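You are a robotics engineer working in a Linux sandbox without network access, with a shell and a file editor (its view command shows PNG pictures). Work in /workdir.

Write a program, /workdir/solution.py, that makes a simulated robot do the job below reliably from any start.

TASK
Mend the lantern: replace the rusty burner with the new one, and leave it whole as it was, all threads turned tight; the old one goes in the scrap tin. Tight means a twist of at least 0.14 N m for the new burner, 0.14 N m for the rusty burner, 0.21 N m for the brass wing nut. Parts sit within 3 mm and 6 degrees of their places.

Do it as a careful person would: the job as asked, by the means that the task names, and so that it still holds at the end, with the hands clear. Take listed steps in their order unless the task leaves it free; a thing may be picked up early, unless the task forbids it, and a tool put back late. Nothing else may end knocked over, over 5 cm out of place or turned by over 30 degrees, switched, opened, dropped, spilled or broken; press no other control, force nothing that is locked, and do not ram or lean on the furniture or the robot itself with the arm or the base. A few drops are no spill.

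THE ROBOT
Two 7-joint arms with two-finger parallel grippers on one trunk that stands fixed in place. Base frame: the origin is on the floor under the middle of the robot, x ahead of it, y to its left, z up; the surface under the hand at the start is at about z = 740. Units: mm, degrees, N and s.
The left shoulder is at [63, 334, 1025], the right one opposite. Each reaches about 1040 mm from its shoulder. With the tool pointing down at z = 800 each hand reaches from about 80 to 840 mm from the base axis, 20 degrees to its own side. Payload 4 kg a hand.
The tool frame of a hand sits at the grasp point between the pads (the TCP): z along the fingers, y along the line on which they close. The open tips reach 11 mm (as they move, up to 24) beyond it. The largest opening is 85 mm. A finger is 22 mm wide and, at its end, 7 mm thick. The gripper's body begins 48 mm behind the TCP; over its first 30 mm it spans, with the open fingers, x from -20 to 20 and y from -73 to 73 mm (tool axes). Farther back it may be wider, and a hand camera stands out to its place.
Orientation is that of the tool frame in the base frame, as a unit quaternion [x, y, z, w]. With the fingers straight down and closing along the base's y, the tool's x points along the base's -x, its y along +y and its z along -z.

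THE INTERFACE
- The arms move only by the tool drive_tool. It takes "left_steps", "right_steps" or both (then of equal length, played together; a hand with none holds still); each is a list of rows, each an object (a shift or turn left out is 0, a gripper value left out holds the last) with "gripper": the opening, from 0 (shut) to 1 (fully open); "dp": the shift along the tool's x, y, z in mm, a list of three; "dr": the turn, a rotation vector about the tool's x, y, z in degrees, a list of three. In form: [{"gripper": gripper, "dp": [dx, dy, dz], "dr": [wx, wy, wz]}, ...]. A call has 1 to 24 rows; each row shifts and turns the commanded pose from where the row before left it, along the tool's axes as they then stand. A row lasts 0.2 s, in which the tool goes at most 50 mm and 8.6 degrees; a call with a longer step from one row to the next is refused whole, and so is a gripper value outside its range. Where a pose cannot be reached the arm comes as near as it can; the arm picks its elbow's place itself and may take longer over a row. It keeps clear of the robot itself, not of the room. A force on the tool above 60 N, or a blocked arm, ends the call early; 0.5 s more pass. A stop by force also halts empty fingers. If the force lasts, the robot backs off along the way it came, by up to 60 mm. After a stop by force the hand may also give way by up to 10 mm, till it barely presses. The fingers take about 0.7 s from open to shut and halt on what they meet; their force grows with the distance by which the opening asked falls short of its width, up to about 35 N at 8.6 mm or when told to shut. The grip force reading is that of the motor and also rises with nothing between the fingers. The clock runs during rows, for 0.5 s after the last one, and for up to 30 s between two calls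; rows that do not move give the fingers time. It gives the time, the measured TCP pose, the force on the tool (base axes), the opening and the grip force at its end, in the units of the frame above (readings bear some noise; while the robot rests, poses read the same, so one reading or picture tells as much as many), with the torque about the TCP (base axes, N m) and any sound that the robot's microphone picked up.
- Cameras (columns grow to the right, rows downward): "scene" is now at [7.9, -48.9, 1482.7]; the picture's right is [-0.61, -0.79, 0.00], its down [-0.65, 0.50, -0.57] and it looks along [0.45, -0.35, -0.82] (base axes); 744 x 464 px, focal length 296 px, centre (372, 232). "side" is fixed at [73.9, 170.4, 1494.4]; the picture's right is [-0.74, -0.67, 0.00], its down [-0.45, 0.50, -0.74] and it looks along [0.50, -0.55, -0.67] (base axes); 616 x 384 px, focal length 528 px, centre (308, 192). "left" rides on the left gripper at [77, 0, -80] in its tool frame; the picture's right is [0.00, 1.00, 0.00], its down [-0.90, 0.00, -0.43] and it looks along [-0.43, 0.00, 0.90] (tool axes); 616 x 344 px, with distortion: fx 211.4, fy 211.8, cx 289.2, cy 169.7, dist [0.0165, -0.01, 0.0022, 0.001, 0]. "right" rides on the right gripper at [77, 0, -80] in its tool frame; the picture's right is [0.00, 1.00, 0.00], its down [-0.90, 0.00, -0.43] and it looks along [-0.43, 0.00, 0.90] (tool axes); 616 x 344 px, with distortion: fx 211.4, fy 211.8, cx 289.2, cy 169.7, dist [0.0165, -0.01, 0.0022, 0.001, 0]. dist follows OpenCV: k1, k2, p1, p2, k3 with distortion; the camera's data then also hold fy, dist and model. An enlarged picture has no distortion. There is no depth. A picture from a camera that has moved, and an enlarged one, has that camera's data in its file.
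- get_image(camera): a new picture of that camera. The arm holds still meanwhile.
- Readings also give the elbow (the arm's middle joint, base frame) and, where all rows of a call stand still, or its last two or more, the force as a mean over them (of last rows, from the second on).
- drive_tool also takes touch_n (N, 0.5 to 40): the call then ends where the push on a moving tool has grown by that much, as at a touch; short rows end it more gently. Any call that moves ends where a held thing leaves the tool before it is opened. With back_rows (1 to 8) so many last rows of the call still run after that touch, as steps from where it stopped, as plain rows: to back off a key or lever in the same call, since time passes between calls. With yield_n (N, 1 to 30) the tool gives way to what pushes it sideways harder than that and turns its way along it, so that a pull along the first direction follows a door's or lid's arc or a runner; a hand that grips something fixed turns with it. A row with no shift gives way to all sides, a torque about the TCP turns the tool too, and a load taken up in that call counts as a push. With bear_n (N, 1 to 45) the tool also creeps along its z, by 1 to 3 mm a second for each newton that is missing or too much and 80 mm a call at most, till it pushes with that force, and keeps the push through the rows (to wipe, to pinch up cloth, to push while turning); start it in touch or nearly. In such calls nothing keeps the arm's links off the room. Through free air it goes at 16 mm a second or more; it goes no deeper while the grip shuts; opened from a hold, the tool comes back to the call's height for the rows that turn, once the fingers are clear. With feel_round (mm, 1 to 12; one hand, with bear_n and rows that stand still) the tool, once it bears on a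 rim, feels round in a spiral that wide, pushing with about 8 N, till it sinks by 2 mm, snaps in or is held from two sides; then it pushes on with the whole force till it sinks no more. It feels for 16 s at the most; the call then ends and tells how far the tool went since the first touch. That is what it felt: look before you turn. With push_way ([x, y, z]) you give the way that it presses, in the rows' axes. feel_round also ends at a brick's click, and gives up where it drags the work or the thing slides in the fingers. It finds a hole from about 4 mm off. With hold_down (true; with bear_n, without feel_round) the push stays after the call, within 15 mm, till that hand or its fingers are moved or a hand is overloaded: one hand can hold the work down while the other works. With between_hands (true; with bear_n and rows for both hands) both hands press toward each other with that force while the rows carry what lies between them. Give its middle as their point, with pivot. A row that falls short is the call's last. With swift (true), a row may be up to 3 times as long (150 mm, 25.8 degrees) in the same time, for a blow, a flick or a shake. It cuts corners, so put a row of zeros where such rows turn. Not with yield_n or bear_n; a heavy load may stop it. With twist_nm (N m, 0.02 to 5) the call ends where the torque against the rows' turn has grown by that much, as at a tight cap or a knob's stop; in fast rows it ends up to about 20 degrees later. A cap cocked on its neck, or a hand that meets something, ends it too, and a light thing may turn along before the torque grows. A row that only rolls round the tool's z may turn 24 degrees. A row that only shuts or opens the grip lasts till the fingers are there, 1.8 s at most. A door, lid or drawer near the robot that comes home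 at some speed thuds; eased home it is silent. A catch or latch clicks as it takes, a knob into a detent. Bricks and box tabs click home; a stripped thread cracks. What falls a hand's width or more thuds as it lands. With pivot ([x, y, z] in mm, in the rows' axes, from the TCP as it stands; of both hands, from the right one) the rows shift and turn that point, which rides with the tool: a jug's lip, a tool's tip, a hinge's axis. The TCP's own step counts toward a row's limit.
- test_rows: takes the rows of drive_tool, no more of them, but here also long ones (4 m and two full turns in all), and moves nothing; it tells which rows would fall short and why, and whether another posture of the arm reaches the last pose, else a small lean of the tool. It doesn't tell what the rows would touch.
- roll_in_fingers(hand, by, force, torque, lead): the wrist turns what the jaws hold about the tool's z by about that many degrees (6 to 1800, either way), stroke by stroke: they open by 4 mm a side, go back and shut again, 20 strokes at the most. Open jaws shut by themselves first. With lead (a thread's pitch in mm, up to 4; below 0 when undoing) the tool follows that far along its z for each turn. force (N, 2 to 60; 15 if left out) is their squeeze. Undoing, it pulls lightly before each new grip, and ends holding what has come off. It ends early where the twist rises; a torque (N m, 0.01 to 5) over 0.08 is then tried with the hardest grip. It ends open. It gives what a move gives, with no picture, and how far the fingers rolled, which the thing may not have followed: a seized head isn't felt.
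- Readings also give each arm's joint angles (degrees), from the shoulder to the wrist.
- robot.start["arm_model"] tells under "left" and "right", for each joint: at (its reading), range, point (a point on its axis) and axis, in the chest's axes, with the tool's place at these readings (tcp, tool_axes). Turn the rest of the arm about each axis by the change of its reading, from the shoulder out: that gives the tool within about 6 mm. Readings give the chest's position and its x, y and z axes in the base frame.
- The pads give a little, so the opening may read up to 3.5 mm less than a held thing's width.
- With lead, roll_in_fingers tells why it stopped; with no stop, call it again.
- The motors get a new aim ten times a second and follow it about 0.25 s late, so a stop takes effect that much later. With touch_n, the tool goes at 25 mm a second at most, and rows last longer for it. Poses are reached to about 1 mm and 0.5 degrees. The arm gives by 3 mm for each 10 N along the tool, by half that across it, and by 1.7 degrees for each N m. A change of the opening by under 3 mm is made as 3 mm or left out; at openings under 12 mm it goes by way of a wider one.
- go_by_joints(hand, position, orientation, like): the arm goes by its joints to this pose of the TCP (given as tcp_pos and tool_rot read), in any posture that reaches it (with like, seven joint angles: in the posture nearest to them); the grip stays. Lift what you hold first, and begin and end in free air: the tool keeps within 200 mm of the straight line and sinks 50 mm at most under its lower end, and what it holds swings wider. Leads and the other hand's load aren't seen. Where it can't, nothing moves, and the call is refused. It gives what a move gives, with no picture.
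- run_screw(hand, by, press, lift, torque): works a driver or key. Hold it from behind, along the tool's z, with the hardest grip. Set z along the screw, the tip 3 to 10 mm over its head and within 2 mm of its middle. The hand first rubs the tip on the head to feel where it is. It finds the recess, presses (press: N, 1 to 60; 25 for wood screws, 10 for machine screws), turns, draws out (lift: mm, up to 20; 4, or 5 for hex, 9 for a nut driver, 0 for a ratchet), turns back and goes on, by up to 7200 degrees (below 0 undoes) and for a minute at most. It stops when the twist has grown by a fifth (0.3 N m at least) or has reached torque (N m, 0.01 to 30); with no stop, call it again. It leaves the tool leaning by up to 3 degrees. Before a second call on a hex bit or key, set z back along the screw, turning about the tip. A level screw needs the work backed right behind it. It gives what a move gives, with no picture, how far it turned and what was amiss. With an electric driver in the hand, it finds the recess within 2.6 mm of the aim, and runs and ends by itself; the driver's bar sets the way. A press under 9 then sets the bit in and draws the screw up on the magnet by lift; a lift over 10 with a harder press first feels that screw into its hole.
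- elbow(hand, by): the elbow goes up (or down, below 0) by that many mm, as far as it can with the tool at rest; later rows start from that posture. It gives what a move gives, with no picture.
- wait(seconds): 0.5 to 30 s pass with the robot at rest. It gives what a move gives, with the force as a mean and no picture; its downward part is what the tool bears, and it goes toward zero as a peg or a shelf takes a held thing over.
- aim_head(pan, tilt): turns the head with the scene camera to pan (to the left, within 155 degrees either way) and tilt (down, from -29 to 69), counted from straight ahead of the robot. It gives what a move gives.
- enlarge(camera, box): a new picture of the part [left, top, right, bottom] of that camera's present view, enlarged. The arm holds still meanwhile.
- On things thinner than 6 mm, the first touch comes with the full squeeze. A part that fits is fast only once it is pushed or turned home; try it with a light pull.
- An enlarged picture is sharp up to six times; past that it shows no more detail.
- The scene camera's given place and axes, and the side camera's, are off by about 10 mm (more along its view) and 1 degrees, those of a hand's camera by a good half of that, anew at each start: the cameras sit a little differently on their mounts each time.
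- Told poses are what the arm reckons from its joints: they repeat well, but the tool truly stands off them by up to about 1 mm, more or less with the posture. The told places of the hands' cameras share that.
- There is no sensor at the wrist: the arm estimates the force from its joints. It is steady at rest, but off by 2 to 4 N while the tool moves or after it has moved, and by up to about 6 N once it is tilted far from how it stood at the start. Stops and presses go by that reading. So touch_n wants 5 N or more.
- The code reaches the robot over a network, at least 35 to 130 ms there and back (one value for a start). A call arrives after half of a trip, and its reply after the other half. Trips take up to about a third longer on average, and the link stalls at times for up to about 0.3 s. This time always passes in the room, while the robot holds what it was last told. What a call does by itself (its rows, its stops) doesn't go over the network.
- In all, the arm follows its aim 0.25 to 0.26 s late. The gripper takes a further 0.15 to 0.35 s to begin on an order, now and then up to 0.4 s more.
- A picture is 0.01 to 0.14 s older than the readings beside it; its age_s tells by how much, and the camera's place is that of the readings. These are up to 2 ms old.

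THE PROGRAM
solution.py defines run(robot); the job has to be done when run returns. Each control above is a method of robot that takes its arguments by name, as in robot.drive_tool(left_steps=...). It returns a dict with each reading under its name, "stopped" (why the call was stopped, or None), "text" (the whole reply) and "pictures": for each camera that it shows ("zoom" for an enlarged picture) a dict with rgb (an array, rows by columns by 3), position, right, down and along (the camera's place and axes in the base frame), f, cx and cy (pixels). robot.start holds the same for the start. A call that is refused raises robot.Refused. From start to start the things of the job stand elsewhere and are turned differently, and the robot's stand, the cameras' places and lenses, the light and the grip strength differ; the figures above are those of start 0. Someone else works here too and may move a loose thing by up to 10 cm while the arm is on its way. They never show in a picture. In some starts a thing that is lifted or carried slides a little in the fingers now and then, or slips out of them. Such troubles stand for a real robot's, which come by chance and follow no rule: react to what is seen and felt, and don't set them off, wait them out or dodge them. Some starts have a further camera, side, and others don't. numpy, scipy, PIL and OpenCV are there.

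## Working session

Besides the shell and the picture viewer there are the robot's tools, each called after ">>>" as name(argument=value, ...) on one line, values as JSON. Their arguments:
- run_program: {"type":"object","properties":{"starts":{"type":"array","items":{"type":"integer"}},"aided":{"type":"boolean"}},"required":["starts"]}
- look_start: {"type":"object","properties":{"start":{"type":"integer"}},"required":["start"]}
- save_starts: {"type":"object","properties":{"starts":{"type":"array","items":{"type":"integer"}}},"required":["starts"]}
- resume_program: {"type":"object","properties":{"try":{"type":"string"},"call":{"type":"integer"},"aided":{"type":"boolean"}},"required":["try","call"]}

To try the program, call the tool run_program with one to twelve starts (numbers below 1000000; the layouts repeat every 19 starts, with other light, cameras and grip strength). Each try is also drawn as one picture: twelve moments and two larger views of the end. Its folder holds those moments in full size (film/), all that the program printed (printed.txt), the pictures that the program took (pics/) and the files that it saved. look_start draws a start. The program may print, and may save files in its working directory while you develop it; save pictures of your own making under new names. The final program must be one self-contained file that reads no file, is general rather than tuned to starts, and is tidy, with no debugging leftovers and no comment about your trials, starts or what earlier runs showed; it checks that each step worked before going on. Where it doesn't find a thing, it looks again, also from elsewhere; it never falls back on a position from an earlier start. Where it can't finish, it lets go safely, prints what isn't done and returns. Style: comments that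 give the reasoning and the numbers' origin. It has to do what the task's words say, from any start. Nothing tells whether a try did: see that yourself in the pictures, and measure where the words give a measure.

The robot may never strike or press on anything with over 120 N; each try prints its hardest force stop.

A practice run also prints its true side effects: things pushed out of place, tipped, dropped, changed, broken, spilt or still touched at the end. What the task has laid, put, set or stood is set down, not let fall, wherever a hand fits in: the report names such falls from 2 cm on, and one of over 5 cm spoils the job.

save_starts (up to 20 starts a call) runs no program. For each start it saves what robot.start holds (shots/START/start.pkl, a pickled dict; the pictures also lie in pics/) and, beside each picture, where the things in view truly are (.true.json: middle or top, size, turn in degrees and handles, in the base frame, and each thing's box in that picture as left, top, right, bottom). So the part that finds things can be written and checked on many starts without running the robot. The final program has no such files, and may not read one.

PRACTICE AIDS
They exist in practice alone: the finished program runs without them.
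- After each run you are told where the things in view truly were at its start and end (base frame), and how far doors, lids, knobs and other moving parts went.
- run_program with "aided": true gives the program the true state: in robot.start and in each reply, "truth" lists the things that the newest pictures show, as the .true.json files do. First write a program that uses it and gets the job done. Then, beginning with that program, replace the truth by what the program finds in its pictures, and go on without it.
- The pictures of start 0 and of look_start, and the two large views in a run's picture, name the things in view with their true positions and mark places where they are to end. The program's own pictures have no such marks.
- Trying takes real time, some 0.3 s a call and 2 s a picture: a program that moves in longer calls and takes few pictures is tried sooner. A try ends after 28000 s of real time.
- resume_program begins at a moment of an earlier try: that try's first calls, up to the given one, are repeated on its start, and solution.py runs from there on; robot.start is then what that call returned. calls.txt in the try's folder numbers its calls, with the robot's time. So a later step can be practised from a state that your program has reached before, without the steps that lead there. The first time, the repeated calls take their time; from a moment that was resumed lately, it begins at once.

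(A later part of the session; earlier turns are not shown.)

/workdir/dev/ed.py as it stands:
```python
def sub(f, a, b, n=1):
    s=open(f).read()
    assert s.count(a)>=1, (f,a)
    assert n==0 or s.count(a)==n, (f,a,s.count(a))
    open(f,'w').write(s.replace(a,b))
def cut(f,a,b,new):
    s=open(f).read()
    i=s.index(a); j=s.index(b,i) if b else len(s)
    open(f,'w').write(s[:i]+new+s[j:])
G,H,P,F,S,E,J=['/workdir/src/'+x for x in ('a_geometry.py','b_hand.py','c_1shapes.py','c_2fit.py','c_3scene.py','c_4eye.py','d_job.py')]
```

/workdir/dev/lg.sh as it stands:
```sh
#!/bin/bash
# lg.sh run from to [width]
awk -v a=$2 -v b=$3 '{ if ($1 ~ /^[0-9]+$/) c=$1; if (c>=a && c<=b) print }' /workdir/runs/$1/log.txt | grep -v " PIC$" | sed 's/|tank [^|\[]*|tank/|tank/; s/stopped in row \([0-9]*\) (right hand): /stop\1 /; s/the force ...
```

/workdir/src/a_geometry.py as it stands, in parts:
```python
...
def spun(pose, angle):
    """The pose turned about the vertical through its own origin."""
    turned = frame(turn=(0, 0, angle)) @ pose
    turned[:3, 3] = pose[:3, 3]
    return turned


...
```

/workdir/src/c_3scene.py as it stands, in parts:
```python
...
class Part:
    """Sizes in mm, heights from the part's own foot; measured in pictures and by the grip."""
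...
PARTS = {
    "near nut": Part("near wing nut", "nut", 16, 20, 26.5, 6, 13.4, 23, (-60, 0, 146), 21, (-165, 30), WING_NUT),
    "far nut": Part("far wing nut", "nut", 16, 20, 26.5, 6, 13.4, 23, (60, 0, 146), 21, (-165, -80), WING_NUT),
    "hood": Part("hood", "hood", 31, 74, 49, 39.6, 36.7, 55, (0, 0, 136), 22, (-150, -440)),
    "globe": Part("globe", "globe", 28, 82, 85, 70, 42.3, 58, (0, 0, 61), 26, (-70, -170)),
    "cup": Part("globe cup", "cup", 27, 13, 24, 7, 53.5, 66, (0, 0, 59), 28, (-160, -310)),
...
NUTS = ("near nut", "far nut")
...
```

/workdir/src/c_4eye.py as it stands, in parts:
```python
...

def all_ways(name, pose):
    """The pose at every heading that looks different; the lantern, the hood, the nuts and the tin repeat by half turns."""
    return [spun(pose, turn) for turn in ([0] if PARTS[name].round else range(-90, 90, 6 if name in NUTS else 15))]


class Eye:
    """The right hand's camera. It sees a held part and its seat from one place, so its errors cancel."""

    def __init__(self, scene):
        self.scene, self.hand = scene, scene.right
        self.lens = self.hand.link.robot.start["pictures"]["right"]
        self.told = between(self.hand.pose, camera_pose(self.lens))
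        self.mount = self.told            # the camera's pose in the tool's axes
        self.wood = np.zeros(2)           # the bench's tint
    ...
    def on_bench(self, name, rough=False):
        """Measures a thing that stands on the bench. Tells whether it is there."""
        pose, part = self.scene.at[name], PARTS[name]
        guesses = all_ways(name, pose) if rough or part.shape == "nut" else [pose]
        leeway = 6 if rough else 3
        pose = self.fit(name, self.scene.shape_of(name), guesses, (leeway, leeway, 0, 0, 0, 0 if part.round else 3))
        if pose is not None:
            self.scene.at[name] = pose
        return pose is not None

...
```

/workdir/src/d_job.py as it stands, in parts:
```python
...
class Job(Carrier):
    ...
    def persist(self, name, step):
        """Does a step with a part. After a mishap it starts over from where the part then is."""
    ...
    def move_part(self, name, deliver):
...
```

```bash
cd /workdir; dev/lg.sh 038_start9 350 425 170 | grep -v "look_round" | head -50
```

```text
350 t702 pick_up/close_on R1 [371.6 -110.2 792.9] b-46 F[1 -2 1] Tz0.07 w31.2 J2,-78 e1378 L32 |nut 371 -110 750 y134 t0 |tank 540 -146 820 y161 t0 
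351 t704 pick_up/close_on R6 [371.1 -110.0 765.4] b-46 F[0 -1 1] Tz0.09 w31.2 J2,-78 e1362 L32 |nut 371 -110 750 y134 t0 |tank 540 -146 820 y161 t0 
352 t706 pick_up/close_on/shut R1 [371.7 -109.9 765.7] b-46 F[0 -1 1] Tz0.09 w13.9 J2,-78 e1362 L32 |nut 371 -110 750 y134 t1 |tank 540 -146 820 y161 t0 
353 t707 pick_up R4 [371.0 -110.1 781.5] b-46 F[1 -2 -1] Tz-0.15 w13.9 J2,-78 e1372 L32 |nut 370 -110 766 y134 t1 |tank 540 -146 820 y161 t0 
354 t710 refit/put_on/travel R24 [420.2 -117.3 869.4] b32 F[1 -1 -0] Tz-0.07 w0.0 J-21,-12 e1393 L32 |nut 452 -102 750 y26 t179 |tank 540 -146 820 y161 t0 ['stop12 the he
   # TROUBLE refit/put_on/travel: ('the part slipped out of the fingers',)
355 t711 recover/let_go/open R1 [420.1 -117.1 869.1] b32 F[1 -1 0] Tz-0.04 w22.8 J-21,-12 e1393 L32 |nut 452 -102 750 y26 t180 |tank 540 -146 820 y161 t0 
356 t712 recover/clear_of R3 [419.7 -117.4 896.4] b31 F[0 -1 0] Tz-0.13 w22.8 J-22,-11 e1402 L32 |nut 452 -102 750 y26 t180 |tank 540 -146 820 y161 t0 
357 t714 recover/go_over/lift_elbow Relbow [420.1 -117.3 896.3] b32 F[1 -2 -0] Tz-0.03 w22.8 J-1,1 e1407 L32 |nut 452 -102 750 y26 t180 |tank 540 -146 820 y161 t0 
358 t716 recover/go_over/travel R9 [483.6 -127.1 940.1] b-19 F[-1 -1 0] Tz0.03 w22.8 J11,-39 e1399 L32 |hood 541 -146 913 y161 t0 |tank 540 -146 820 y161 t0 
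   # fit measure_lantern/on_bench lantern r0.47 at [540.6 -145.9 740.0] d[0.1 -0.1 -0.0 | -0.0 0.0 -0.0] err 0.6 0.1 h0.3 (t0 z740)
   # fit recover/on_lantern near nut r0.12 at [484.3 -126.0 885.2] d[0.3 0.8 -0.8 | 0.0 0.0 -53.6] err 32.3 -24.0 h81.7 (t180 z740)
361 t718 recover/search/rise_to R1 [483.6 -127.0 939.8] b-19 F[-1 -2 1] Tz0.04 w22.8 J11,-39 e1399 L32 |hood 541 -146 913 y161 t0 |tank 540 -146 820 y161 t0 
362 t720 recover/search/open R1 [483.7 -126.9 940.1] b-19 F[-0 -2 0] Tz0.04 w85.2 J11,-40 e1399 L32 |hood 541 -146 913 y161 t0 |tank 540 -146 820 y161 t0 
388 t756 recover/search/travel R24 [444.9 -260.2 1099.3] b30 F[0 -2 -0] Tz-0.08 w85.2 J6,19 e1420 L31 |hood 541 -146 913 y161 t0 |tank 540 -146 820 y161 t0 
389 t761 recover/search/travel R24 [447.2 -98.3 937.6] b180 F[2 -0 0] Tz-0.01 w85.2 J-17,105 e1428 L32 |hood 541 -146 913 y161 t0 |tank 540 -146 820 y161 t0 
390 t763 recover/search/travel R3 [448.4 -98.1 815.5] b180 F[1 -1 1] Tz0.08 w85.2 J7,69 e1383 L30 |nut 452 -102 750 y26 t180 |tank 540 -146 820 y161 t0 
391 t764 search/travel/arrive R1 [445.3 -99.0 815.7] b180 F[2 -2 1] Tz0.01 w85.2 J8,68 e1384 L32 |nut 452 -102 750 y26 t180 |tank 540 -146 820 y161 t0 
   # fit search/on_bench near nut r0.20 at [463.8 -102.3 740.0] d[9.8 -3.3 0.0 | 0.0 0.0 30.9] err 11.8 -0.3 h4.9 (t180 z740)
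405 t787 recover/search/travel R24 [446.3 -69.2 1100.3] b84 F[1 -2 0] Tz-0.06 w85.2 J-10,41 e1387 L31 |hood 541 -146 913 y161 t0 |tank 540 -146 820 y161 t0 
406 t791 recover/search/travel R20 [445.7 -102.0 815.8] b180 F[0 -2 -1] Tz0.07 w85.2 J6,71 e1385 L32 |nut 452 -102 750 y26 t180 |tank 540 -146 820 y161 t0 
   # fit search/on_bench near nut r0.20 at [463.9 -102.1 740.0] d[9.9 -0.1 0.0 | 0.0 0.0 31.9] err 11.9 -0.1 h5.9 (t180 z740)
420 t816 recover/search/travel R24 [507.7 -173.5 1100.6] b53 F[-1 -2 0] Tz0.02 w85.2 J-13,26 e1377 L32 |hood 541 -146 913 y161 t0 |tank 540 -146 820 y161 t0 
421 t822 recover/search/travel R24 [440.2 -101.3 816.0] b180 F[-0 -1 1] Tz0.10 w85.2 J-7,62 e1385 L31 |nut 452 -102 750 y26 t180 |tank 540 -146 820 y161 t0 
   # fit search/on_bench near nut r0.20 at [464.2 -101.9 740.0] d[16.2 0.1 0.0 | 0.0 0.0 35.1] err 12.2 0.1 h9.1 (t180 z740)
   # TROUBLE recover/search: ('the near wing nut is not to be found',)
423 t824 stand_clear/open R1 [440.8 -101.2 815.7] b180 F[-0 -2 1] Tz0.12 w85.2 J-7,62 e1385 L32 |nut 452 -102 750 y26 t180 |tank 540 -146 820 y161 t0 
424 t826 stand_clear/rise_to R8 [439.9 -101.7 1010.4] b180 F[1 -1 -1] Tz-0.06 w85.2 J-30,116 e1439 L31 |hood 541 -146 913 y161 t0 |tank 540 -146 820 y161 t0 
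425 t827 stand_clear/release_hold/ease_off L2 [531.4 -88.5 798.6] b99 F[-3 2 22] Tz0.43 w0.0 J-11,-14 e1240 L22 |burner 540 -146 802 y147 t0 |tank 540 -146 820 y161 t0 
```

```bash
cd /workdir; dev/lg.sh 038_start1 285 304 170; echo; dev/lg.sh 038_start2 303 330 170
```

```text
285 t609 pick_up/lift_elbow Relbow [538.5 -144.4 860.4] b-50 F[-0 1 0] Tz-0.20 w42.5 J-21,-84 e1348 L33 |tank 534 -143 820 y149 t0 
286 t612 pick_up/travel R13 [379.4 -451.1 779.3] b-15 F[-0 1 0] Tz-0.08 w74.5 J-23,-24 e1371 L33 |cup 380 -450 746 y-162 t0 |tank 534 -143 820 y149 t0 
   # fit confirm/on_bench cup r0.50 at [380.4 -449.8 740.0] d[-0.0 0.0 -0.0 | -0.0 -0.0 -0.0] err 0.4 0.2 h-32.9 (t0 z740)
288 t613 pick_up/close_on R1 [380.9 -450.0 778.9] b-15 F[-0 1 2] Tz-0.15 w74.5 J-23,-25 e1371 L33 |cup 380 -450 746 y-162 t0 |tank 534 -143 820 y149 t0 
289 t614 pick_up/close_on R4 [380.5 -449.4 763.4] b-15 F[-1 2 2] Tz-0.01 w74.5 J-20,-26 e1362 L33 |cup 380 -450 746 y-162 t0 |tank 534 -143 820 y149 t0 
290 t616 pick_up/close_on/shut R1 [380.3 -449.6 764.1] b-15 F[0 0 -0] Tz0.01 w54.4 J-20,-26 e1363 L33 |cup 381 -449 747 y-162 t0 |tank 534 -143 820 y149 t0 
291 t618 pick_up R4 [380.3 -449.6 779.8] b-15 F[-1 1 0] Tz-0.18 w54.4 J-22,-25 e1372 L33 |cup 381 -449 763 y-162 t0 |tank 534 -143 820 y149 t0 
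292 t622 refit/put_on/travel R17 [533.2 -142.4 861.5] b-50 F[-0 2 -1] Tz-0.11 w52.9 J-18,-84 e1351 L33 |cup 533 -142 844 y173 t0 |tank 534 -143 820 y149 t0 
   # fit put_on/in_hand cup r0.46 at [533.2 -142.3 845.0] d[-0.2 0.8 6.6 | -0.1 -0.1 -0.0] err 0.2 -0.3 h-43.3 (t0 z838)
   # fit put_on/seat lantern r0.43 at [534.6 -143.2 740.0] d[-0.0 0.2 0.0 | -0.0 0.0 -0.0] err 0.6 -0.2 h12.0 (t0 z740)
295 t624 refit/put_on R4 [534.2 -143.5 850.8] b-51 F[0 2 2] Tz-0.01 w52.9 J-18,-84 e1348 L33 |tank 534 -143 820 y149 t0 
296 t628 refit/put_on R17 [534.1 -143.1 822.4] b-51 F[0 1 2] Tz-0.08 w52.9 J-17,-84 e1336 L33 |burner 534 -143 802 y132 t0 |tank 534 -143 820 y149 t0 ['stop17 touch
297 t629 refit/let_go/open R1 [534.4 -142.9 821.9] b-51 F[0 4 0] Tz-0.04 w65.9 J-17,-84 e1336 L33 |burner 534 -143 802 y132 t0 |tank 534 -143 820 y149 t0 
298 t630 refit/clear_of R2 [534.6 -143.6 837.9] b-51 F[-1 3 -0] Tz-0.15 w65.9 J-17,-84 e1343 L33 |tank 534 -143 820 y149 t0 
   # fit measure_lantern/on_bench lantern r0.42 at [531.6 -148.5 740.0] d[-1.1 -6.0 -0.0 | 0.0 0.0 -6.0] err -2.4 -5.5 h6.1 (t0 z740)
   # fit refit/on_lantern cup r0.21 at [534.5 -145.9 799.0] d[1.6 3.6 0.0 | -0.0 0.0 -0.0] err -0.5 -2.9 h-16.9 (t0 z799)
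   # TROUBLE refit: ('the globe cup does not sit in its place',)
301 t631 recover/let_go/open R1 [534.3 -143.4 838.2] b-51 F[-0 2 -0] Tz-0.15 w65.9 J-17,-84 e1343 L33 |tank 534 -143 820 y149 t0 
302 t632 recover/clear_of R2 [534.2 -143.0 854.2] b-51 F[-1 2 -1] Tz-0.10 w65.9 J-18,-83 e1349 L33 |tank 534 -143 820 y149 t0 
303 t634 recover/go_over/lift_elbow Relbow [534.1 -142.7 853.9] b-51 F[1 1 -0] Tz-0.15 w65.9 J-5,-75 e1354 L33 |tank 534 -143 820 y149 t0 
304 t634 recover/go_over/travel R2 [531.7 -148.6 838.6] b-57 F[-0 2 1] Tz-0.15 w65.9 J-3,-80 e1351 L33 |tank 534 -143 820 y149 t0 

303 t645 pick_up/lift_elbow Relbow [543.0 -143.4 839.0] b-47 F[-1 1 0] Tz0.13 w65.9 J-12,-77 e1343 L32 |tank 542 -143 820 y-15 t0 
304 t647 pick_up/travel R7 [469.1 -310.9 850.3] b-15 F[-0 -0 -0] Tz-0.05 w65.9 J-22,-33 e1388 L32 |globe 469 -311 781 y18 t0 |tank 542 -143 820 y-15 t0 
   # fit confirm/on_bench globe r0.33 at [468.9 -310.9 740.0] d[-0.1 -0.3 -0.0 | 0.0 -0.0 0.0] err -0.1 0.1 h-33.1 (t0 z740)
306 t648 pick_up/close_on R1 [468.9 -310.5 850.7] b-15 F[-0 -0 0] Tz0.02 w65.9 J-22,-33 e1389 L32 |globe 469 -311 781 y18 t0 |tank 542 -143 820 y-15 t0 
307 t650 pick_up/close_on R6 [469.0 -311.2 824.9] b-15 F[-0 1 2] Tz-0.03 w65.9 J-20,-34 e1378 L32 |globe 469 -311 781 y18 t0 |tank 542 -143 820 y-15 t0 
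308 t652 pick_up/close_on/shut R1 [469.3 -311.2 824.8] b-15 F[-2 1 -1] Tz0.03 w43.3 J-20,-34 e1377 L32 |globe 468 -311 781 y19 t0 |tank 542 -143 820 y-15 t0 
309 t654 pick_up R4 [468.8 -310.7 840.8] b-15 F[1 0 -2] Tz-0.15 w40.7 J-21,-33 e1385 L32 |globe 468 -310 793 y21 t0 |tank 542 -143 820 y-15 t0 
310 t656 refit/put_on/travel R11 [542.6 -143.4 921.9] b-47 F[-1 1 0] Tz0.09 w40.0 J-14,-75 e1370 L32 |globe 542 -143 874 y-5 t0 |tank 542 -143 820 y-15 t0 
   # fit put_on/in_hand globe r0.38 at [542.4 -142.9 902.9] d[-0.0 0.9 1.8 | -0.1 -0.5 0.0] err 0.4 0.1 h-42.2 (t0 z833)
   # TROUBLE refit/put_on: ('the globe has shifted in the fingers',)
312 t660 park/set_down/travel R11 [470.8 -310.7 845.1] b-15 F[-2 1 1] Tz-0.23 w40.0 J-22,-32 e1385 L32 |globe 470 -310 797 y27 t0 |tank 542 -143 820 y-15 t0 
   # fit set_down/in_hand globe r0.35 at [470.5 -310.3 826.2] d[0.2 0.7 6.2 | 0.0 -0.4 0.0] err 0.5 -0.3 h-42.0 (t0 z756)
314 t661 put_down/park/set_down R4 [470.6 -310.5 834.6] b-15 F[-2 -0 0] Tz0.15 w40.0 J-21,-32 e1380 L32 |globe 469 -310 787 y27 t1 |tank 542 -143 820 y-15 t0 
315 t663 put_down/park/set_down R7 [470.2 -310.3 829.1] b-15 F[-0 -0 2] Tz-0.01 w40.0 J-20,-33 e1378 L32 |globe 469 -310 781 y27 t1 |tank 542 -143 820 y-15 t0 ['stop6 tou
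316 t664 set_down/let_go/open R1 [470.9 -309.8 828.6] b-15 F[-0 0 2] Tz0.01 w62.4 J-20,-33 e1378 L32 |globe 469 -309 781 y28 t0 |tank 542 -143 820 y-15 t0 
317 t665 put_down/park/set_down R2 [471.0 -310.3 855.9] b-15 F[-1 2 -1] Tz-0.21 w62.4 J-22,-32 e1389 L32 |globe 469 -309 781 y28 t0 |tank 542 -143 820 y-15 t0 
   # fit confirm/on_bench globe r0.34 at [469.6 -309.0 740.0] d[-0.9 1.1 -0.0 | -0.0 -0.0 0.0] err 0.6 -0.0 h-42.9 (t0 z740)
319 t666 recover/let_go/open R1 [470.8 -310.2 855.5] b-15 F[-1 2 -1] Tz-0.22 w62.4 J-22,-32 e1389 L32 |globe 469 -309 781 y28 t0 |tank 542 -143 820 y-15 t0 
320 t667 recover/clear_of R3 [471.1 -309.8 881.6] b-15 F[1 2 -1] Tz-0.05 w62.4 J-22,-30 e1398 L32 |globe 469 -309 781 y28 t0 |tank 542 -143 820 y-15 t0 
321 t669 pick_up/lift_elbow Relbow [470.9 -309.6 881.2] b-15 F[-0 1 1] Tz-0.04 w62.4 J-7,-21 e1403 L32 |globe 469 -309 781 y28 t0 |tank 542 -143 820 y-15 t0 
322 t670 pick_up/travel R2 [469.7 -308.3 850.9] b-15 F[-2 -0 0] Tz-0.11 w66.4 J-7,-22 e1393 L32 |globe 469 -309 781 y28 t0 |tank 542 -143 820 y-15 t0 
   # fit confirm/on_bench globe r0.33 at [469.6 -308.9 740.0] d[-0.0 0.2 -0.0 | -0.0 -0.0 0.0] err 0.6 0.1 h-42.9 (t0 z740)
324 t671 pick_up/close_on R1 [469.9 -308.5 851.3] b-15 F[-2 -0 0] Tz-0.10 w66.4 J-7,-22 e1394 L32 |globe 469 -309 781 y28 t0 |tank 542 -143 820 y-15 t0 
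325 t672 pick_up/close_on R6 [469.8 -309.5 824.2] b-15 F[0 0 -0] Tz0.16 w65.9 J-6,-23 e1383 L32 |globe 469 -309 781 y28 t0 |tank 542 -143 820 y-15 t0 
326 t674 pick_up/close_on/shut R1 [470.3 -308.9 826.2] b-15 F[-1 -0 3] Tz0.02 w41.2 J-6,-23 e1384 L32 |globe 470 -309 781 y30 t0 |tank 542 -143 820 y-15 t0 
327 t677 pick_up R4 [469.5 -308.8 841.4] b-15 F[-0 1 1] Tz-0.09 w39.6 J-6,-23 e1390 L32 |globe 469 -309 781 y30 t0 |tank 542 -143 820 y-15 t0 
   # TROUBLE refit/put_on: ('the globe is held askew',)
328 t678 park/set_down/travel R1 [470.5 -310.2 841.5] b-15 F[-2 1 -1] Tz-0.09 w39.6 J-6,-22 e1390 L32 |globe 470 -310 781 y30 t0 |tank 542 -143 820 y-15 t0 
   # fit set_down/in_hand globe r0.35 at [469.8 -309.9 809.7] d[0.1 0.8 -9.6 | -0.1 -0.2 0.0] err -0.2 0.1 h-45.1 (t0 z740)
330 t679 put_down/park/set_down R2 [470.7 -311.0 847.4] b-15 F[-2 1 -1] Tz-0.14 w39.6 J-7,-21 e1392 L32 |globe 470 -310 787 y30 t0 |tank 542 -143 820 y-15 t0 
```

```bash
cd /workdir; for r in runs/03[478]_*; do echo -n "$r: "; grep -E "\|globe" $r/log.txt | grep -E "shut|pick_up R|take_off R|set_down/travel|put_on/travel" | sed -E 's/.*\[([-0-9.]+) ([-0-9.]+) ([-0-9.]+)\] b.* w([0-9.]+) J.*\|globe [-0-9]+ [-0-9]+ ([0-9]+) y[-0-9]+ t([0-9]+).*/\3 \4 \5 \6/' | awk '$2>30 && $2<50 {printf "w%s/%d/t%s ", $2, $1-$3+41, $4}'; echo; done; dev/lg.sh 038_start1 250 284 150 | grep -v stroke_back
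```

```text
runs/034_start1: w42.5/86/t0 w41.8/87/t1 
runs/034_start11: w43.5/84/t0 w41.7/87/t1 
runs/034_start17: w42.8/85/t0 w42.0/86/t0 w42.8/85/t0 w42.8/84/t0 
runs/034_start21: w42.5/86/t0 w41.5/87/t1 w43.1/84/t0 w41.2/88/t0 
runs/034_start3: w41.5/86/t0 w41.5/87/t1 w42.9/85/t0 w42.9/85/t0 
runs/034_start6: w42.5/85/t0 w41.3/87/t0 w42.9/84/t0 w42.9/85/t0 
runs/037_start1: w43.6/83/t0 w41.8/87/t1 w41.8/88/t1 w42.8/85/t0 w42.8/85/t0 w42.8/85/t0 w42.8/85/t0 w41.8/87/t1 w41.8/86/t1 w42.8/85/t0 w42.1/86/t0 w42.1/86/t0 
runs/037_start2: w44.0/83/t0 w41.2/87/t0 w41.2/87/t0 
runs/037_start5: w41.6/86/t0 w41.6/87/t0 w41.6/86/t1 w42.0/86/t0 w41.6/87/t1 w41.6/87/t1 w41.6/87/t1 w42.4/85/t0 w41.2/87/t0 w41.2/88/t0 
runs/037_start7: w42.8/85/t0 w42.0/86/t1 w42.0/87/t1 w42.8/85/t0 w42.8/85/t0 w41.6/87/t1 
runs/038_start1: w42.8/85/t0 w41.8/87/t1 w41.8/87/t1 w43.2/85/t0 w43.2/85/t0 w43.2/85/t0 
runs/038_start2: w43.5/83/t0 w41.2/88/t0 w41.2/87/t0 w43.3/84/t0 w40.7/88/t0 w40.0/88/t0 w40.0/89/t0 w41.2/86/t0 w39.6/101/t0 w39.6/101/t0 w41.6/85/t0 w41.6/85/t0 w41.6/85/t0 
runs/038_start8: w43.2/84/t0 w41.6/88/t0 w41.6/87/t0 w42.9/85/t0 w42.9/84/t0 w40.8/88/t1 
runs/038_start9: w43.7/83/t0 w43.2/84/t1 w43.2/84/t0 w43.7/84/t0 w43.7/84/t0 w43.7/84/t0 
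   # fit confirm/on_bench new r0.55 at [381.1 -340.2 740.0] d[0.1 -0.2 -0.0 | -0.0 0.0 -0.0] err 1.1 -0.2 h-31.9 (t0 z740)
251 t528 pick_up/close_on R1 [381.3 -339.4 809.7] b-15 F[-0 1 0] Tz-0.09 w50.4 J-2,-15 e1402 L31 |burner 380 -340 759 y17 t0 |tank 540 -143 820 y164 t
252 t531 pick_up/close_on R9 [381.2 -340.0 767.8] b-15 F[0 3 2] Tz-0.05 w50.4 J-1,-16 e1377 L31 |burner 380 -340 759 y17 t0 |tank 540 -143 820 y164 t0
253 t532 pick_up/close_on/shut R1 [381.1 -339.9 767.7] b-15 F[-2 1 3] Tz-0.08 w33.8 J-2,-16 e1377 L31 |burner 381 -340 759 y17 t0 |tank 540 -143 820 y
254 t534 pick_up R4 [380.7 -339.9 783.1] b-15 F[-2 0 -2] Tz-0.13 w33.8 J-2,-16 e1387 L32 |burner 380 -340 774 y17 t0 |tank 540 -143 820 y164 t0 
255 t538 refit/put_on/travel R17 [540.2 -142.6 836.2] b36 F[-1 1 -2] Tz0.02 w33.8 J-16,4 e1340 L31 |tank 540 -143 820 y164 t0 
   # fit put_on/in_hand new r0.56 at [540.4 -142.4 818.4] d[0.2 0.8 5.9 | -0.1 0.0 -0.0] err 0.4 -0.4 h-31.6 (t0 z808)
   # fit put_on/seat lantern r0.57 at [540.9 -143.4 740.0] d[0.0 0.2 0.0 | 0.0 -0.0 -0.0] err 0.9 -0.4 h0.5 (t0 z740)
258 t540 refit/put_on R4 [540.2 -144.3 826.1] b36 F[-1 1 1] Tz-0.03 w33.8 J-16,4 e1336 L32 |burner 540 -144 817 y68 t0 |tank 540 -143 820 y164 t0 
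259 t542 refit/put_on R8 [541.2 -143.8 818.0] b36 F[-2 2 1] Tz-0.10 w33.8 J-15,4 e1332 L31 |burner 541 -143 809 y68 t0 |tank 540 -143 820 y164 t0 ['st
260 t543 refit/screw_home/turn R5 [541.6 -142.2 818.9] b-70 F[-1 0 0] Tz-0.12 w33.8 J64,-50 e1251 L31 |burner 542 -142 810 y-38 t0 |tank 540 -143 820 
262 t549 refit/screw_home/turn R5 [541.2 -145.0 818.3] b-71 F[-3 -6 2] Tz-0.16 w33.5 J64,-50 e1251 L31 |burner 540 -143 806 y-141 t0 |tank 540 -143 82
264 t555 refit/screw_home/turn R5 [541.0 -144.8 817.8] b-71 F[-3 -3 -0] Tz-0.04 w33.8 J64,-49 e1252 L31 |burner 540 -143 806 y112 t0 |tank 540 -143 82
266 t561 refit/screw_home/turn R5 [541.1 -145.1 818.7] b-71 F[-3 1 0] Tz0.00 w33.5 J64,-49 e1253 L31 |burner 540 -143 805 y5 t0 |tank 540 -143 820 y16
268 t567 refit/screw_home/turn R5 [540.7 -144.1 817.8] b-71 F[-4 -0 0] Tz-0.03 w33.8 J64,-49 e1252 L30 |burner 540 -143 805 y-103 t0 |tank 540 -143 82
270 t574 refit/screw_home/turn R5 [540.7 -143.6 817.5] b-71 F[-5 -1 1] Tz-0.12 w33.5 J64,-49 e1252 L30 |burner 541 -143 804 y149 t0 |tank 540 -143 820
272 t581 refit/screw_home/turn R11 [540.8 -143.7 818.0] b-70 F[-2 1 -1] Tz-0.26 w33.8 J14,-81 e1335 L30 |burner 541 -143 803 y42 t0 |tank 541 -143 820
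274 t588 refit/screw_home/turn R11 [541.0 -144.1 818.2] b-71 F[-3 1 1] Tz-0.22 w33.5 J-19,-105 e1329 L31 |burner 541 -143 803 y-66 t0 |tank 541 -143 8
276 t595 refit/screw_home/turn R11 [541.1 -144.0 817.8] b-71 F[-3 0 0] Tz-0.10 w33.1 J-43,-122 e1296 L31 |burner 541 -143 802 y-173 t0 |tank 541 -143 
278 t601 refit/screw_home/turn R11 [537.8 -143.9 818.3] b-11 F[-2 3 -0] Tz-0.21 w33.5 J-68,-77 e1223 L30 |burner 536 -143 802 y140 t0 |tank 536 -143 8
279 t602 refit/screw_home/turn R3 [536.7 -144.6 818.3] b-24 F[-5 0 3] Tz0.45 w33.8 J-65,-89 e1234 L32 |burner 534 -143 802 y132 t0 |tank 534 -143 820 
280 t604 refit/screw_home/open R1 [536.4 -144.5 818.7] b-24 F[-0 1 1] Tz-0.10 w42.5 J-65,-89 e1236 L33 |burner 534 -143 802 y132 t0 |tank 534 -143 820
281 t605 refit/clear_of R2 [538.7 -143.9 818.4] b-51 F[1 0 1] Tz-0.21 w42.5 J-56,-110 e1265 L32 |burner 534 -143 802 y132 t0 |tank 534 -143 820 y149 t
282 t606 refit/clear_of R4 [538.9 -144.6 860.2] b-50 F[-0 -0 -1] Tz-0.05 w42.5 J-59,-108 e1283 L33 |tank 534 -143 820 y149 t0 
   # fit measure_lantern/on_bench lantern r0.43 at [534.5 -143.4 740.0] d[-6.2 -1.7 0.0 | -0.0 0.0 -3.4] err 0.5 -0.4 h12.0 (t0 z740)
   # fit refit/on_lantern new r0.57 at [534.6 -143.4 782.8] d[0.0 -0.1 -0.2 | 0.0 -0.0 0.0] err 0.6 -0.4 h29.0 (t0 z783)
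```

```bash
cd /workdir; python - <<'E'
import sys; sys.path.insert(0,'dev')
from ed import *
sub(E,'''        guesses = all_ways(name, pose) if rough or part.shape == "nut" else [pose]
''','''        guesses = all_ways(name, pose, 90 if rough or name in NUTS else 15)
''')
cut(E,'def all_ways(','class Eye','''def all_ways(name, pose, span=90):
    """The pose at headings up to `span` either way; the lantern, the hood, the nuts and the tin repeat by half turns."""
    return [spun(pose, turn) for turn in ([0] if PARTS[name].round else range(-span, span + 1, 6 if name in NUTS else 15))]


''')
sub(S,'''Part("globe", "globe", 28, 82, 85, 70, 42.3, 58,''','''Part("globe", "globe", 28, 82, 56, 38, 55.5, 68,''')
E
grep -n "take_off/go_over/lift_elbow\|refit/put_on/travel" runs/038_start8/log.txt | cut -c1-110; grep -n "PIC" runs/038_start8/log.txt | awk '$1+0>0' | sed -n 20,50p | cut -c1-70 | tr '\n' ';'
```

```text
70:55 t98 take_off/go_over/lift_elbow Relbow [540.2 -140.6 978.0] b-15 F[1 1 -2] Tz-0.06 w66.4 J-16,-43 e1381 
129:108 t246 take_off/go_over/lift_elbow Relbow [369.9 -110.0 793.6] b-23 F[-0 -0 -1] Tz-0.04 w27.3 J-12,-71 e
176:151 t379 take_off/go_over/lift_elbow Relbow [369.8 -220.3 793.6] b7 F[0 -0 -1] Tz-0.07 w27.3 J-14,-30 e138
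195:166 t403 take_off/go_over/lift_elbow Relbow [390.8 -579.4 843.4] b-15 F[0 0 -2] Tz-0.16 w59.1 J-13,12 e138
218:183 t426 take_off/go_over/lift_elbow Relbow [470.7 -309.8 853.6] b-15 F[-1 0 -2] Tz-0.13 w62.4 J-5,-20 e13
237:198 t447 take_off/go_over/lift_elbow Relbow [380.8 -450.3 780.0] b-15 F[0 1 -1] Tz-0.22 w69.9 J-4,-1 e1380
304:256 t557 refit/put_on/travel R16 [542.2 -142.9 837.6] b37 F[0 0 -0] Tz-0.10 w34.0 J-21,2 e1338 L32 |tank 5
345:292 t636 refit/put_on/travel R19 [541.0 -144.1 860.4] b-46 F[0 1 -0] Tz-0.07 w54.3 J-14,-77 e1350 L32 |cup
366:308 t658 refit/put_on/travel R11 [541.5 -143.6 922.2] b-46 F[-1 0 -1] Tz0.04 w40.8 J-17,-76 e1369 L32 |glo
387:324 t684 refit/put_on/travel R24 [540.8 -144.4 957.0] b-15 F[-0 1 -1] Tz-0.12 w36.7 J-17,-44 e1379 L32 |ho
425:354 t725 refit/put_on/travel R24 [477.9 -127.1 947.9] b128 F[-0 0 -2] Tz0.03 w14.0 J-61,70 e1351 L31 |nut 
426:355 t726 refit/put_on/travel R2 [483.3 -128.1 941.8] b135 F[1 0 -1] Tz0.06 w14.0 J-63,76 e1341 L31 |nut 48
480:402 t866 refit/put_on/travel R24 [598.4 -161.8 945.1] b133 F[-1 1 -1] Tz-0.04 w14.0 J-48,94 e1313 L33 |nut
131:110 go_over/measure_lantern/on_bench PIC;133:111 take_off/on_lantern PIC;168:145 park/set_down/in_hand PIC;174:150 set_down/confirm/on_bench PIC;178:153 go_over/measure_lantern/on_bench PIC;180:154 take_off/on_lantern PIC;187:160 park/set_down/in_hand PIC;193:165 set_down/confirm/on_bench PIC;197:168 go_over/measure_lantern/on_bench PIC;199:169 take_off/on_lantern PIC;205:174 take_off/shed_cup/cup_rises PIC;210:177 park/set_down/in_hand PIC;216:182 set_down/confirm/on_bench PIC;220:185 go_over/measure_lantern/on_bench PIC;222:186 take_off/on_lantern PIC;229:192 park/set_down/in_hand PIC;235:197 set_down/confirm/on_bench PIC;239:200 go_over/measure_lantern/on_bench PIC;245:205 hold_down/measure_lantern/on_bench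 PIC;251:210 keep_hold/measure_lantern/on_bench PIC;253:211 take_off/on_lantern PIC;280:237 scrap/on_bench PIC;283:239 scrap/set_down/in_hand PIC;289:244 set_down/confirm/on_bench PIC;293:247 go_over/measure_lantern/on_bench PIC;298:251 pick_up/confirm/on_bench PIC;305:257 refit/put_on/in_hand PIC;307:258 refit/put_on/seat PIC;332:282 refit/measure_lantern/on_bench PIC;334:283 refit/on_lantern PIC;339:287 pick_up/confirm/on_bench PIC;
```

```bash
cd /workdir; cat > tmp/c.py <<'E'
for i in range(2):
    self.persist("globe", lambda: self.move_part("globe", self.park))
    self.persist("cup", lambda: self.move_part("cup", self.park))
    self.persist("cup", lambda: self.move_part("cup", self.refit))
    self.persist("globe", lambda: self.move_part("globe", self.refit))
E
python dev/mk.py real runs/038_start8 165 tmp/c.py
```

```text
(no output)
```

>>> resume_program(try="038_start8", call=165, aided=true)

```text
start 8: the program ran to its end; ended at 588 s after 129 calls; force stops 0; side effects: lantern tank is still touched; picture: runs/039_start8/film.png
truly, at the start (base frame, mm): lantern tank middle [516.0, -273.0, 820.0], turned -72.0 degrees; globe cup middle [516.0, -273.0, 805.0], turned -72.0 degrees; glass globe middle [516.0, -273.0, 842.0], turned -72.0 degrees; lantern hood middle [516.0, -273.0, 913.0], turned -72.0 degrees; new burner middle [676.0, -110.0, 759.0], turned 75.0 degrees; brass wing nut middle [497.0, -216.0, 896.0], turned -72.0 degrees; brass wing nut middle [535.0, -330.0, 896.0], turned -72.0 degrees; rusty burner middle [516.0, -273.0, 802.0], turned -72.0 degrees; scrap tin top [625.0, -450.0, 744.0], turned -90.0 degrees
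truly, at the end (base frame, mm): lantern tank middle [542.0, -143.0, 820.0], turned -15.0 degrees; globe cup middle [542.0, -142.0, 805.0], turned -15.0 degrees; glass globe middle [541.0, -141.0, 842.0], turned -15.0 degrees; lantern hood middle [390.0, -580.0, 777.0], turned -15.0 degrees; new burner middle [380.0, -340.0, 759.0], turned 75.0 degrees; brass wing nut middle [370.0, -110.0, 750.0], turned -45.0 degrees; brass wing nut middle [370.0, -220.0, 750.0], turned -15.0 degrees; rusty burner middle [542.0, -143.0, 802.0], turned -15.0 degrees; scrap tin top [625.0, -450.0, 744.0], turned -90.0 degrees; scrap tin middle [625.0, -450.0, 757.0], turned -90.0 degrees; fork bracket middle [560.0, 292.0, 802.0], turned -90.0 degrees; fork bracket middle [635.0, 292.0, 802.0], turned -90.0 degrees
```

```bash
cd /workdir; dev/lg.sh 039_start8 165 300 150 | grep -E "globe|cup_rises" | grep -v "lift_elbow\|open R\|L [0-9]" | cut -c1-150 | head -70
```

```text
167 t407 take_off/go_over/travel R15 [539.5 -142.4 911.1] b-47 F[0 0 0] Tz-0.14 w68.0 J-11,-73 e1368 L31 |globe 542 -142 842 y-15 t0 |tank 542 -142 82
168 t408 go_over/travel/arrive R1 [540.5 -142.2 909.4] b-47 F[0 -1 0] Tz0.00 w68.0 J-11,-74 e1369 L31 |globe 542 -142 842 y-15 t0 |tank 542 -142 820 y
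   # fit take_off/on_lantern globe r0.39 at [541.6 -142.9 801.0] d[0.4 -0.2 -0.0 | 0.0 0.0 -0.0] err -0.4 -0.9 h0.3 (t0 z801)
171 t409 take_off/close_on R1 [542.0 -142.7 909.8] b-47 F[0 -1 -0] Tz-0.03 w68.0 J-11,-74 e1368 L31 |globe 542 -142 842 y-15 t0 |tank 542 -142 820 y-1
172 t412 take_off/close_on R11 [541.6 -143.1 856.7] b-47 F[0 -0 -2] Tz0.05 w68.0 J-12,-75 e1350 L31 |globe 542 -142 842 y-15 t0 |tank 542 -142 820 y-1
173 t414 take_off/close_on/shut R1 [541.9 -142.8 857.6] b-47 F[1 -1 -0] Tz0.13 w55.9 J-12,-75 e1351 L31 |globe 542 -143 842 y-15 t0 |tank 542 -142 820
174 t416 take_off/shed_cup R8 [541.5 -143.1 865.7] b-47 F[-0 0 -2] Tz-0.03 w55.9 J-11,-75 e1354 L31 |globe 541 -143 850 y-15 t0 |tank 542 -142 820 y-1
   # fit shed_cup/cup_rises None r0.41 at [540.5 -143.1 799.0] d[-0.5 -0.7 -0.0 | -0.0 -0.0 -0.0] 
   # fit shed_cup/cup_rises None r0.27 at [541.6 -144.0 803.6] d[0.7 -1.3 -2.4 | 0.0 -0.0 -0.0] 
176 t418 take_off R6 [541.3 -142.5 889.3] b-46 F[-0 0 -2] Tz-0.02 w55.9 J-12,-74 e1362 L31 |globe 541 -142 873 y-15 t0 |tank 542 -143 820 y-15 t0 
177 t421 park/set_down/travel R11 [470.9 -309.5 812.8] b-15 F[-0 0 -1] Tz-0.06 w55.9 J-19,-34 e1373 L32 |globe 471 -309 797 y17 t0 |tank 542 -143 820 
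   # fit set_down/in_hand globe r0.34 at [470.8 -309.4 793.9] d[0.1 0.6 5.7 | 0.1 0.1 0.0] err 0.8 0.6 h-31.9 (t0 z755)
179 t423 park/set_down R4 [470.2 -310.1 802.3] b-15 F[0 1 -2] Tz-0.03 w55.9 J-18,-34 e1368 L31 |globe 470 -310 786 y17 t0 |tank 542 -143 820 y-15 t0 
180 t425 park/set_down R7 [469.9 -310.5 796.8] b-15 F[-0 0 -2] Tz0.06 w55.9 J-18,-35 e1366 L31 |globe 470 -310 781 y17 t0 |tank 542 -143 820 y-15 t0 [
182 t428 park/set_down R4 [470.0 -310.5 849.8] b-15 F[0 1 -2] Tz-0.08 w72.1 J-20,-32 e1390 L31 |globe 471 -310 781 y17 t0 |tank 542 -143 820 y-15 t0 
   # fit confirm/on_bench globe r0.39 at [470.7 -310.5 740.0] d[0.4 -0.0 0.0 | -0.0 0.0 -0.0] err -0.3 -0.5 h-32.1 (t0 z740)
216 t477 pick_up/travel R7 [471.8 -310.7 847.2] b-15 F[0 1 -1] Tz0.00 w75.9 J-2,-18 e1393 L31 |globe 471 -310 781 y17 t0 |tank 542 -143 820 y-15 t0 
   # fit confirm/on_bench globe r0.39 at [471.2 -310.6 740.0] d[0.4 -0.0 -0.0 | -0.0 -0.0 0.0] err 0.2 -0.6 h-32.1 (t0 z740)
218 t478 pick_up/close_on R1 [471.4 -310.7 847.4] b-15 F[0 1 -1] Tz-0.03 w75.9 J-2,-18 e1393 L31 |globe 471 -310 781 y17 t0 |tank 542 -143 820 y-15 t0
219 t481 pick_up/close_on R11 [470.5 -309.9 795.1] b-15 F[1 1 -0] Tz-0.06 w75.9 J-1,-18 e1369 L31 |globe 471 -310 781 y17 t0 |tank 542 -143 820 y-15 t
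220 t483 pick_up/close_on/shut R1 [470.8 -310.0 795.2] b-15 F[0 1 0] Tz-0.04 w55.9 J-1,-19 e1369 L31 |globe 471 -310 781 y17 t0 |tank 542 -143 820 y-1
221 t484 pick_up R4 [470.9 -310.0 810.8] b-15 F[1 1 -1] Tz0.02 w55.9 J-1,-19 e1377 L31 |globe 471 -310 797 y17 t0 |tank 542 -143 820 y-15 t0 
222 t487 refit/put_on/travel R11 [540.4 -141.3 892.1] b-46 F[1 0 -1] Tz0.01 w55.9 J8,-63 e1366 L31 |globe 541 -141 878 y-15 t0 |tank 542 -143 820 y-15
   # fit put_on/in_hand globe r0.34 at [541.3 -142.1 874.2] d[0.8 0.8 5.3 | 0.1 -1.7 -0.0] err 0.3 -0.1 h-31.4 (t0 z837)
225 t490 refit/put_on R4 [541.1 -142.7 883.0] b-47 F[0 1 -1] Tz0.01 w55.9 J7,-62 e1361 L31 |globe 541 -143 869 y-15 t2 |tank 542 -143 820 y-15 t0 
226 t494 refit/put_on R16 [541.3 -142.6 856.1] b-47 F[1 1 -0] Tz0.07 w55.9 J7,-61 e1351 L31 |globe 541 -142 842 y-15 t2 |tank 542 -143 820 y-15 t0 ['s
228 t497 refit/clear_of R5 [541.3 -142.9 908.7] b-47 F[1 0 -0] Tz-0.02 w68.0 J8,-62 e1368 L31 |globe 541 -141 842 y-15 t0 |tank 542 -143 820 y-15 t0 
   # fit refit/on_lantern globe r0.39 at [541.4 -142.2 801.0] d[-0.4 0.5 0.0 | 0.0 0.0 -0.0] err 0.4 -1.2 h0.4 (t0 z801)
232 t499 take_off/go_over/travel R3 [541.6 -143.3 908.9] b-47 F[1 0 -1] Tz-0.01 w68.0 J8,-63 e1370 L31 |globe 541 -141 842 y-15 t0 |tank 542 -143 820 
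   # fit take_off/on_lantern globe r0.39 at [541.4 -141.9 801.0] d[-0.3 0.6 -0.0 | -0.0 -0.0 -0.0] err 0.4 -0.9 h0.3 (t0 z801)
235 t500 take_off/close_on R1 [541.2 -142.3 909.6] b-47 F[1 0 -1] Tz0.00 w68.0 J8,-63 e1370 L31 |globe 541 -141 842 y-15 t0 |tank 542 -143 820 y-15 t0
236 t503 take_off/close_on R11 [541.7 -141.5 857.0] b-47 F[0 0 -1] Tz-0.07 w68.0 J8,-62 e1352 L31 |globe 541 -141 842 y-15 t0 |tank 542 -143 820 y-15 
237 t505 take_off/close_on/shut R1 [542.0 -141.6 857.2] b-47 F[1 0 1] Tz-0.03 w55.9 J8,-62 e1353 L31 |globe 542 -141 842 y-15 t0 |tank 542 -143 820 y-
238 t507 take_off/shed_cup R8 [541.8 -141.6 865.4] b-47 F[0 1 -2] Tz-0.02 w55.9 J8,-62 e1356 L32 |globe 541 -141 850 y-15 t0 |tank 542 -143 820 y-15 t
   # fit shed_cup/cup_rises None r0.35 at [540.5 -143.1 799.0] d[-1.9 -0.6 -0.0 | -0.0 -0.0 0.0] 
   # fit shed_cup/cup_rises None r0.24 at [542.1 -143.2 805.6] d[-0.4 -0.3 -0.4 | -0.0 -0.0 -0.0] 
240 t509 take_off R6 [541.8 -142.0 889.3] b-47 F[-0 0 -1] Tz-0.02 w55.9 J8,-63 e1364 L31 |globe 541 -141 874 y-15 t0 |tank 542 -143 820 y-15 t0 
241 t512 park/set_down/travel R11 [471.5 -309.6 811.8] b-15 F[0 1 -1] Tz-0.08 w55.9 J-1,-17 e1378 L32 |globe 471 -309 797 y16 t1 |tank 542 -143 820 y-
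   # fit set_down/in_hand globe r0.33 at [471.7 -309.0 792.7] d[0.2 1.2 5.1 | 0.5 -1.7 -0.0] err 1.7 0.0 h-31.2 (t1 z755)
243 t514 park/set_down R4 [470.1 -311.0 802.4] b-15 F[1 1 -1] Tz0.06 w55.9 J-1,-17 e1371 L31 |globe 469 -311 787 y17 t1 |tank 542 -143 820 y-15 t0 
244 t516 park/set_down R8 [470.1 -311.2 797.0] b-15 F[0 0 -1] Tz-0.01 w55.9 J-1,-17 e1368 L31 |globe 469 -311 781 y17 t1 |tank 542 -143 820 y-15 t0 ['
246 t520 park/set_down R4 [470.1 -311.2 849.4] b-15 F[1 1 -1] Tz-0.05 w72.1 J-1,-17 e1391 L32 |globe 468 -311 781 y17 t0 |tank 542 -143 820 y-15 t0 
   # fit confirm/on_bench globe r0.39 at [468.0 -311.1 740.0] d[-1.9 -0.9 0.0 | -0.0 0.0 -0.0] err 0.0 -0.1 h-31.7 (t0 z740)
280 t568 pick_up/travel R7 [468.5 -311.2 847.3] b-14 F[1 0 1] Tz-0.11 w75.9 J1,-16 e1394 L31 |globe 468 -311 781 y17 t0 |tank 542 -143 820 y-15 t0 
   # fit confirm/on_bench globe r0.39 at [468.8 -311.1 740.0] d[0.8 0.2 -0.0 | -0.0 -0.0 0.0] err 0.8 -0.1 h-31.7 (t0 z740)
282 t569 pick_up/close_on R1 [468.8 -311.4 847.0] b-15 F[1 0 1] Tz-0.05 w75.9 J1,-16 e1393 L31 |globe 468 -311 781 y17 t0 |tank 542 -143 820 y-15 t0 
283 t572 pick_up/close_on R11 [469.4 -311.1 795.3] b-15 F[0 1 -1] Tz-0.05 w75.9 J1,-15 e1370 L32 |globe 468 -311 781 y17 t0 |tank 542 -143 820 y-15 t0
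284 t574 pick_up/close_on/shut R1 [469.1 -311.0 795.9] b-15 F[1 0 1] Tz-0.03 w55.9 J1,-15 e1370 L32 |globe 469 -311 781 y17 t0 |tank 542 -143 820 y-15
285 t575 pick_up R4 [469.2 -311.2 811.4] b-15 F[1 -0 -0] Tz-0.15 w55.9 J1,-15 e1378 L32 |globe 469 -311 797 y17 t0 |tank 542 -143 820 y-15 t0 
286 t578 refit/put_on/travel R11 [541.8 -142.9 892.6] b-47 F[-0 0 -0] Tz-0.03 w55.9 J11,-62 e1365 L32 |globe 542 -142 878 y-15 t0 |tank 542 -143 820 y
   # fit put_on/in_hand globe r0.35 at [542.3 -143.1 874.0] d[0.7 0.8 5.3 | 0.0 -1.7 -0.0] err 0.3 -1.1 h-31.7 (t0 z837)
289 t581 refit/put_on R4 [541.4 -142.7 883.2] b-47 F[0 0 -1] Tz-0.16 w55.9 J10,-60 e1360 L31 |globe 541 -142 868 y-15 t1 |tank 542 -143 820 y-15 t0 
290 t585 refit/put_on R16 [541.9 -142.6 856.9] b-47 F[-1 -0 0] Tz0.04 w55.9 J10,-60 e1351 L32 |globe 542 -142 842 y-15 t1 |tank 542 -143 820 y-15 t0 [
292 t588 refit/clear_of R5 [541.5 -142.2 909.6] b-47 F[0 0 -0] Tz-0.06 w68.0 J11,-60 e1368 L32 |globe 541 -141 842 y-15 t0 |tank 542 -143 820 y-15 t0 
   # fit refit/on_lantern globe r0.40 at [540.9 -141.1 801.0] d[-0.7 1.4 0.0 | -0.0 -0.0 -0.0] err -0.1 -0.1 h0.3 (t0 z801)
```

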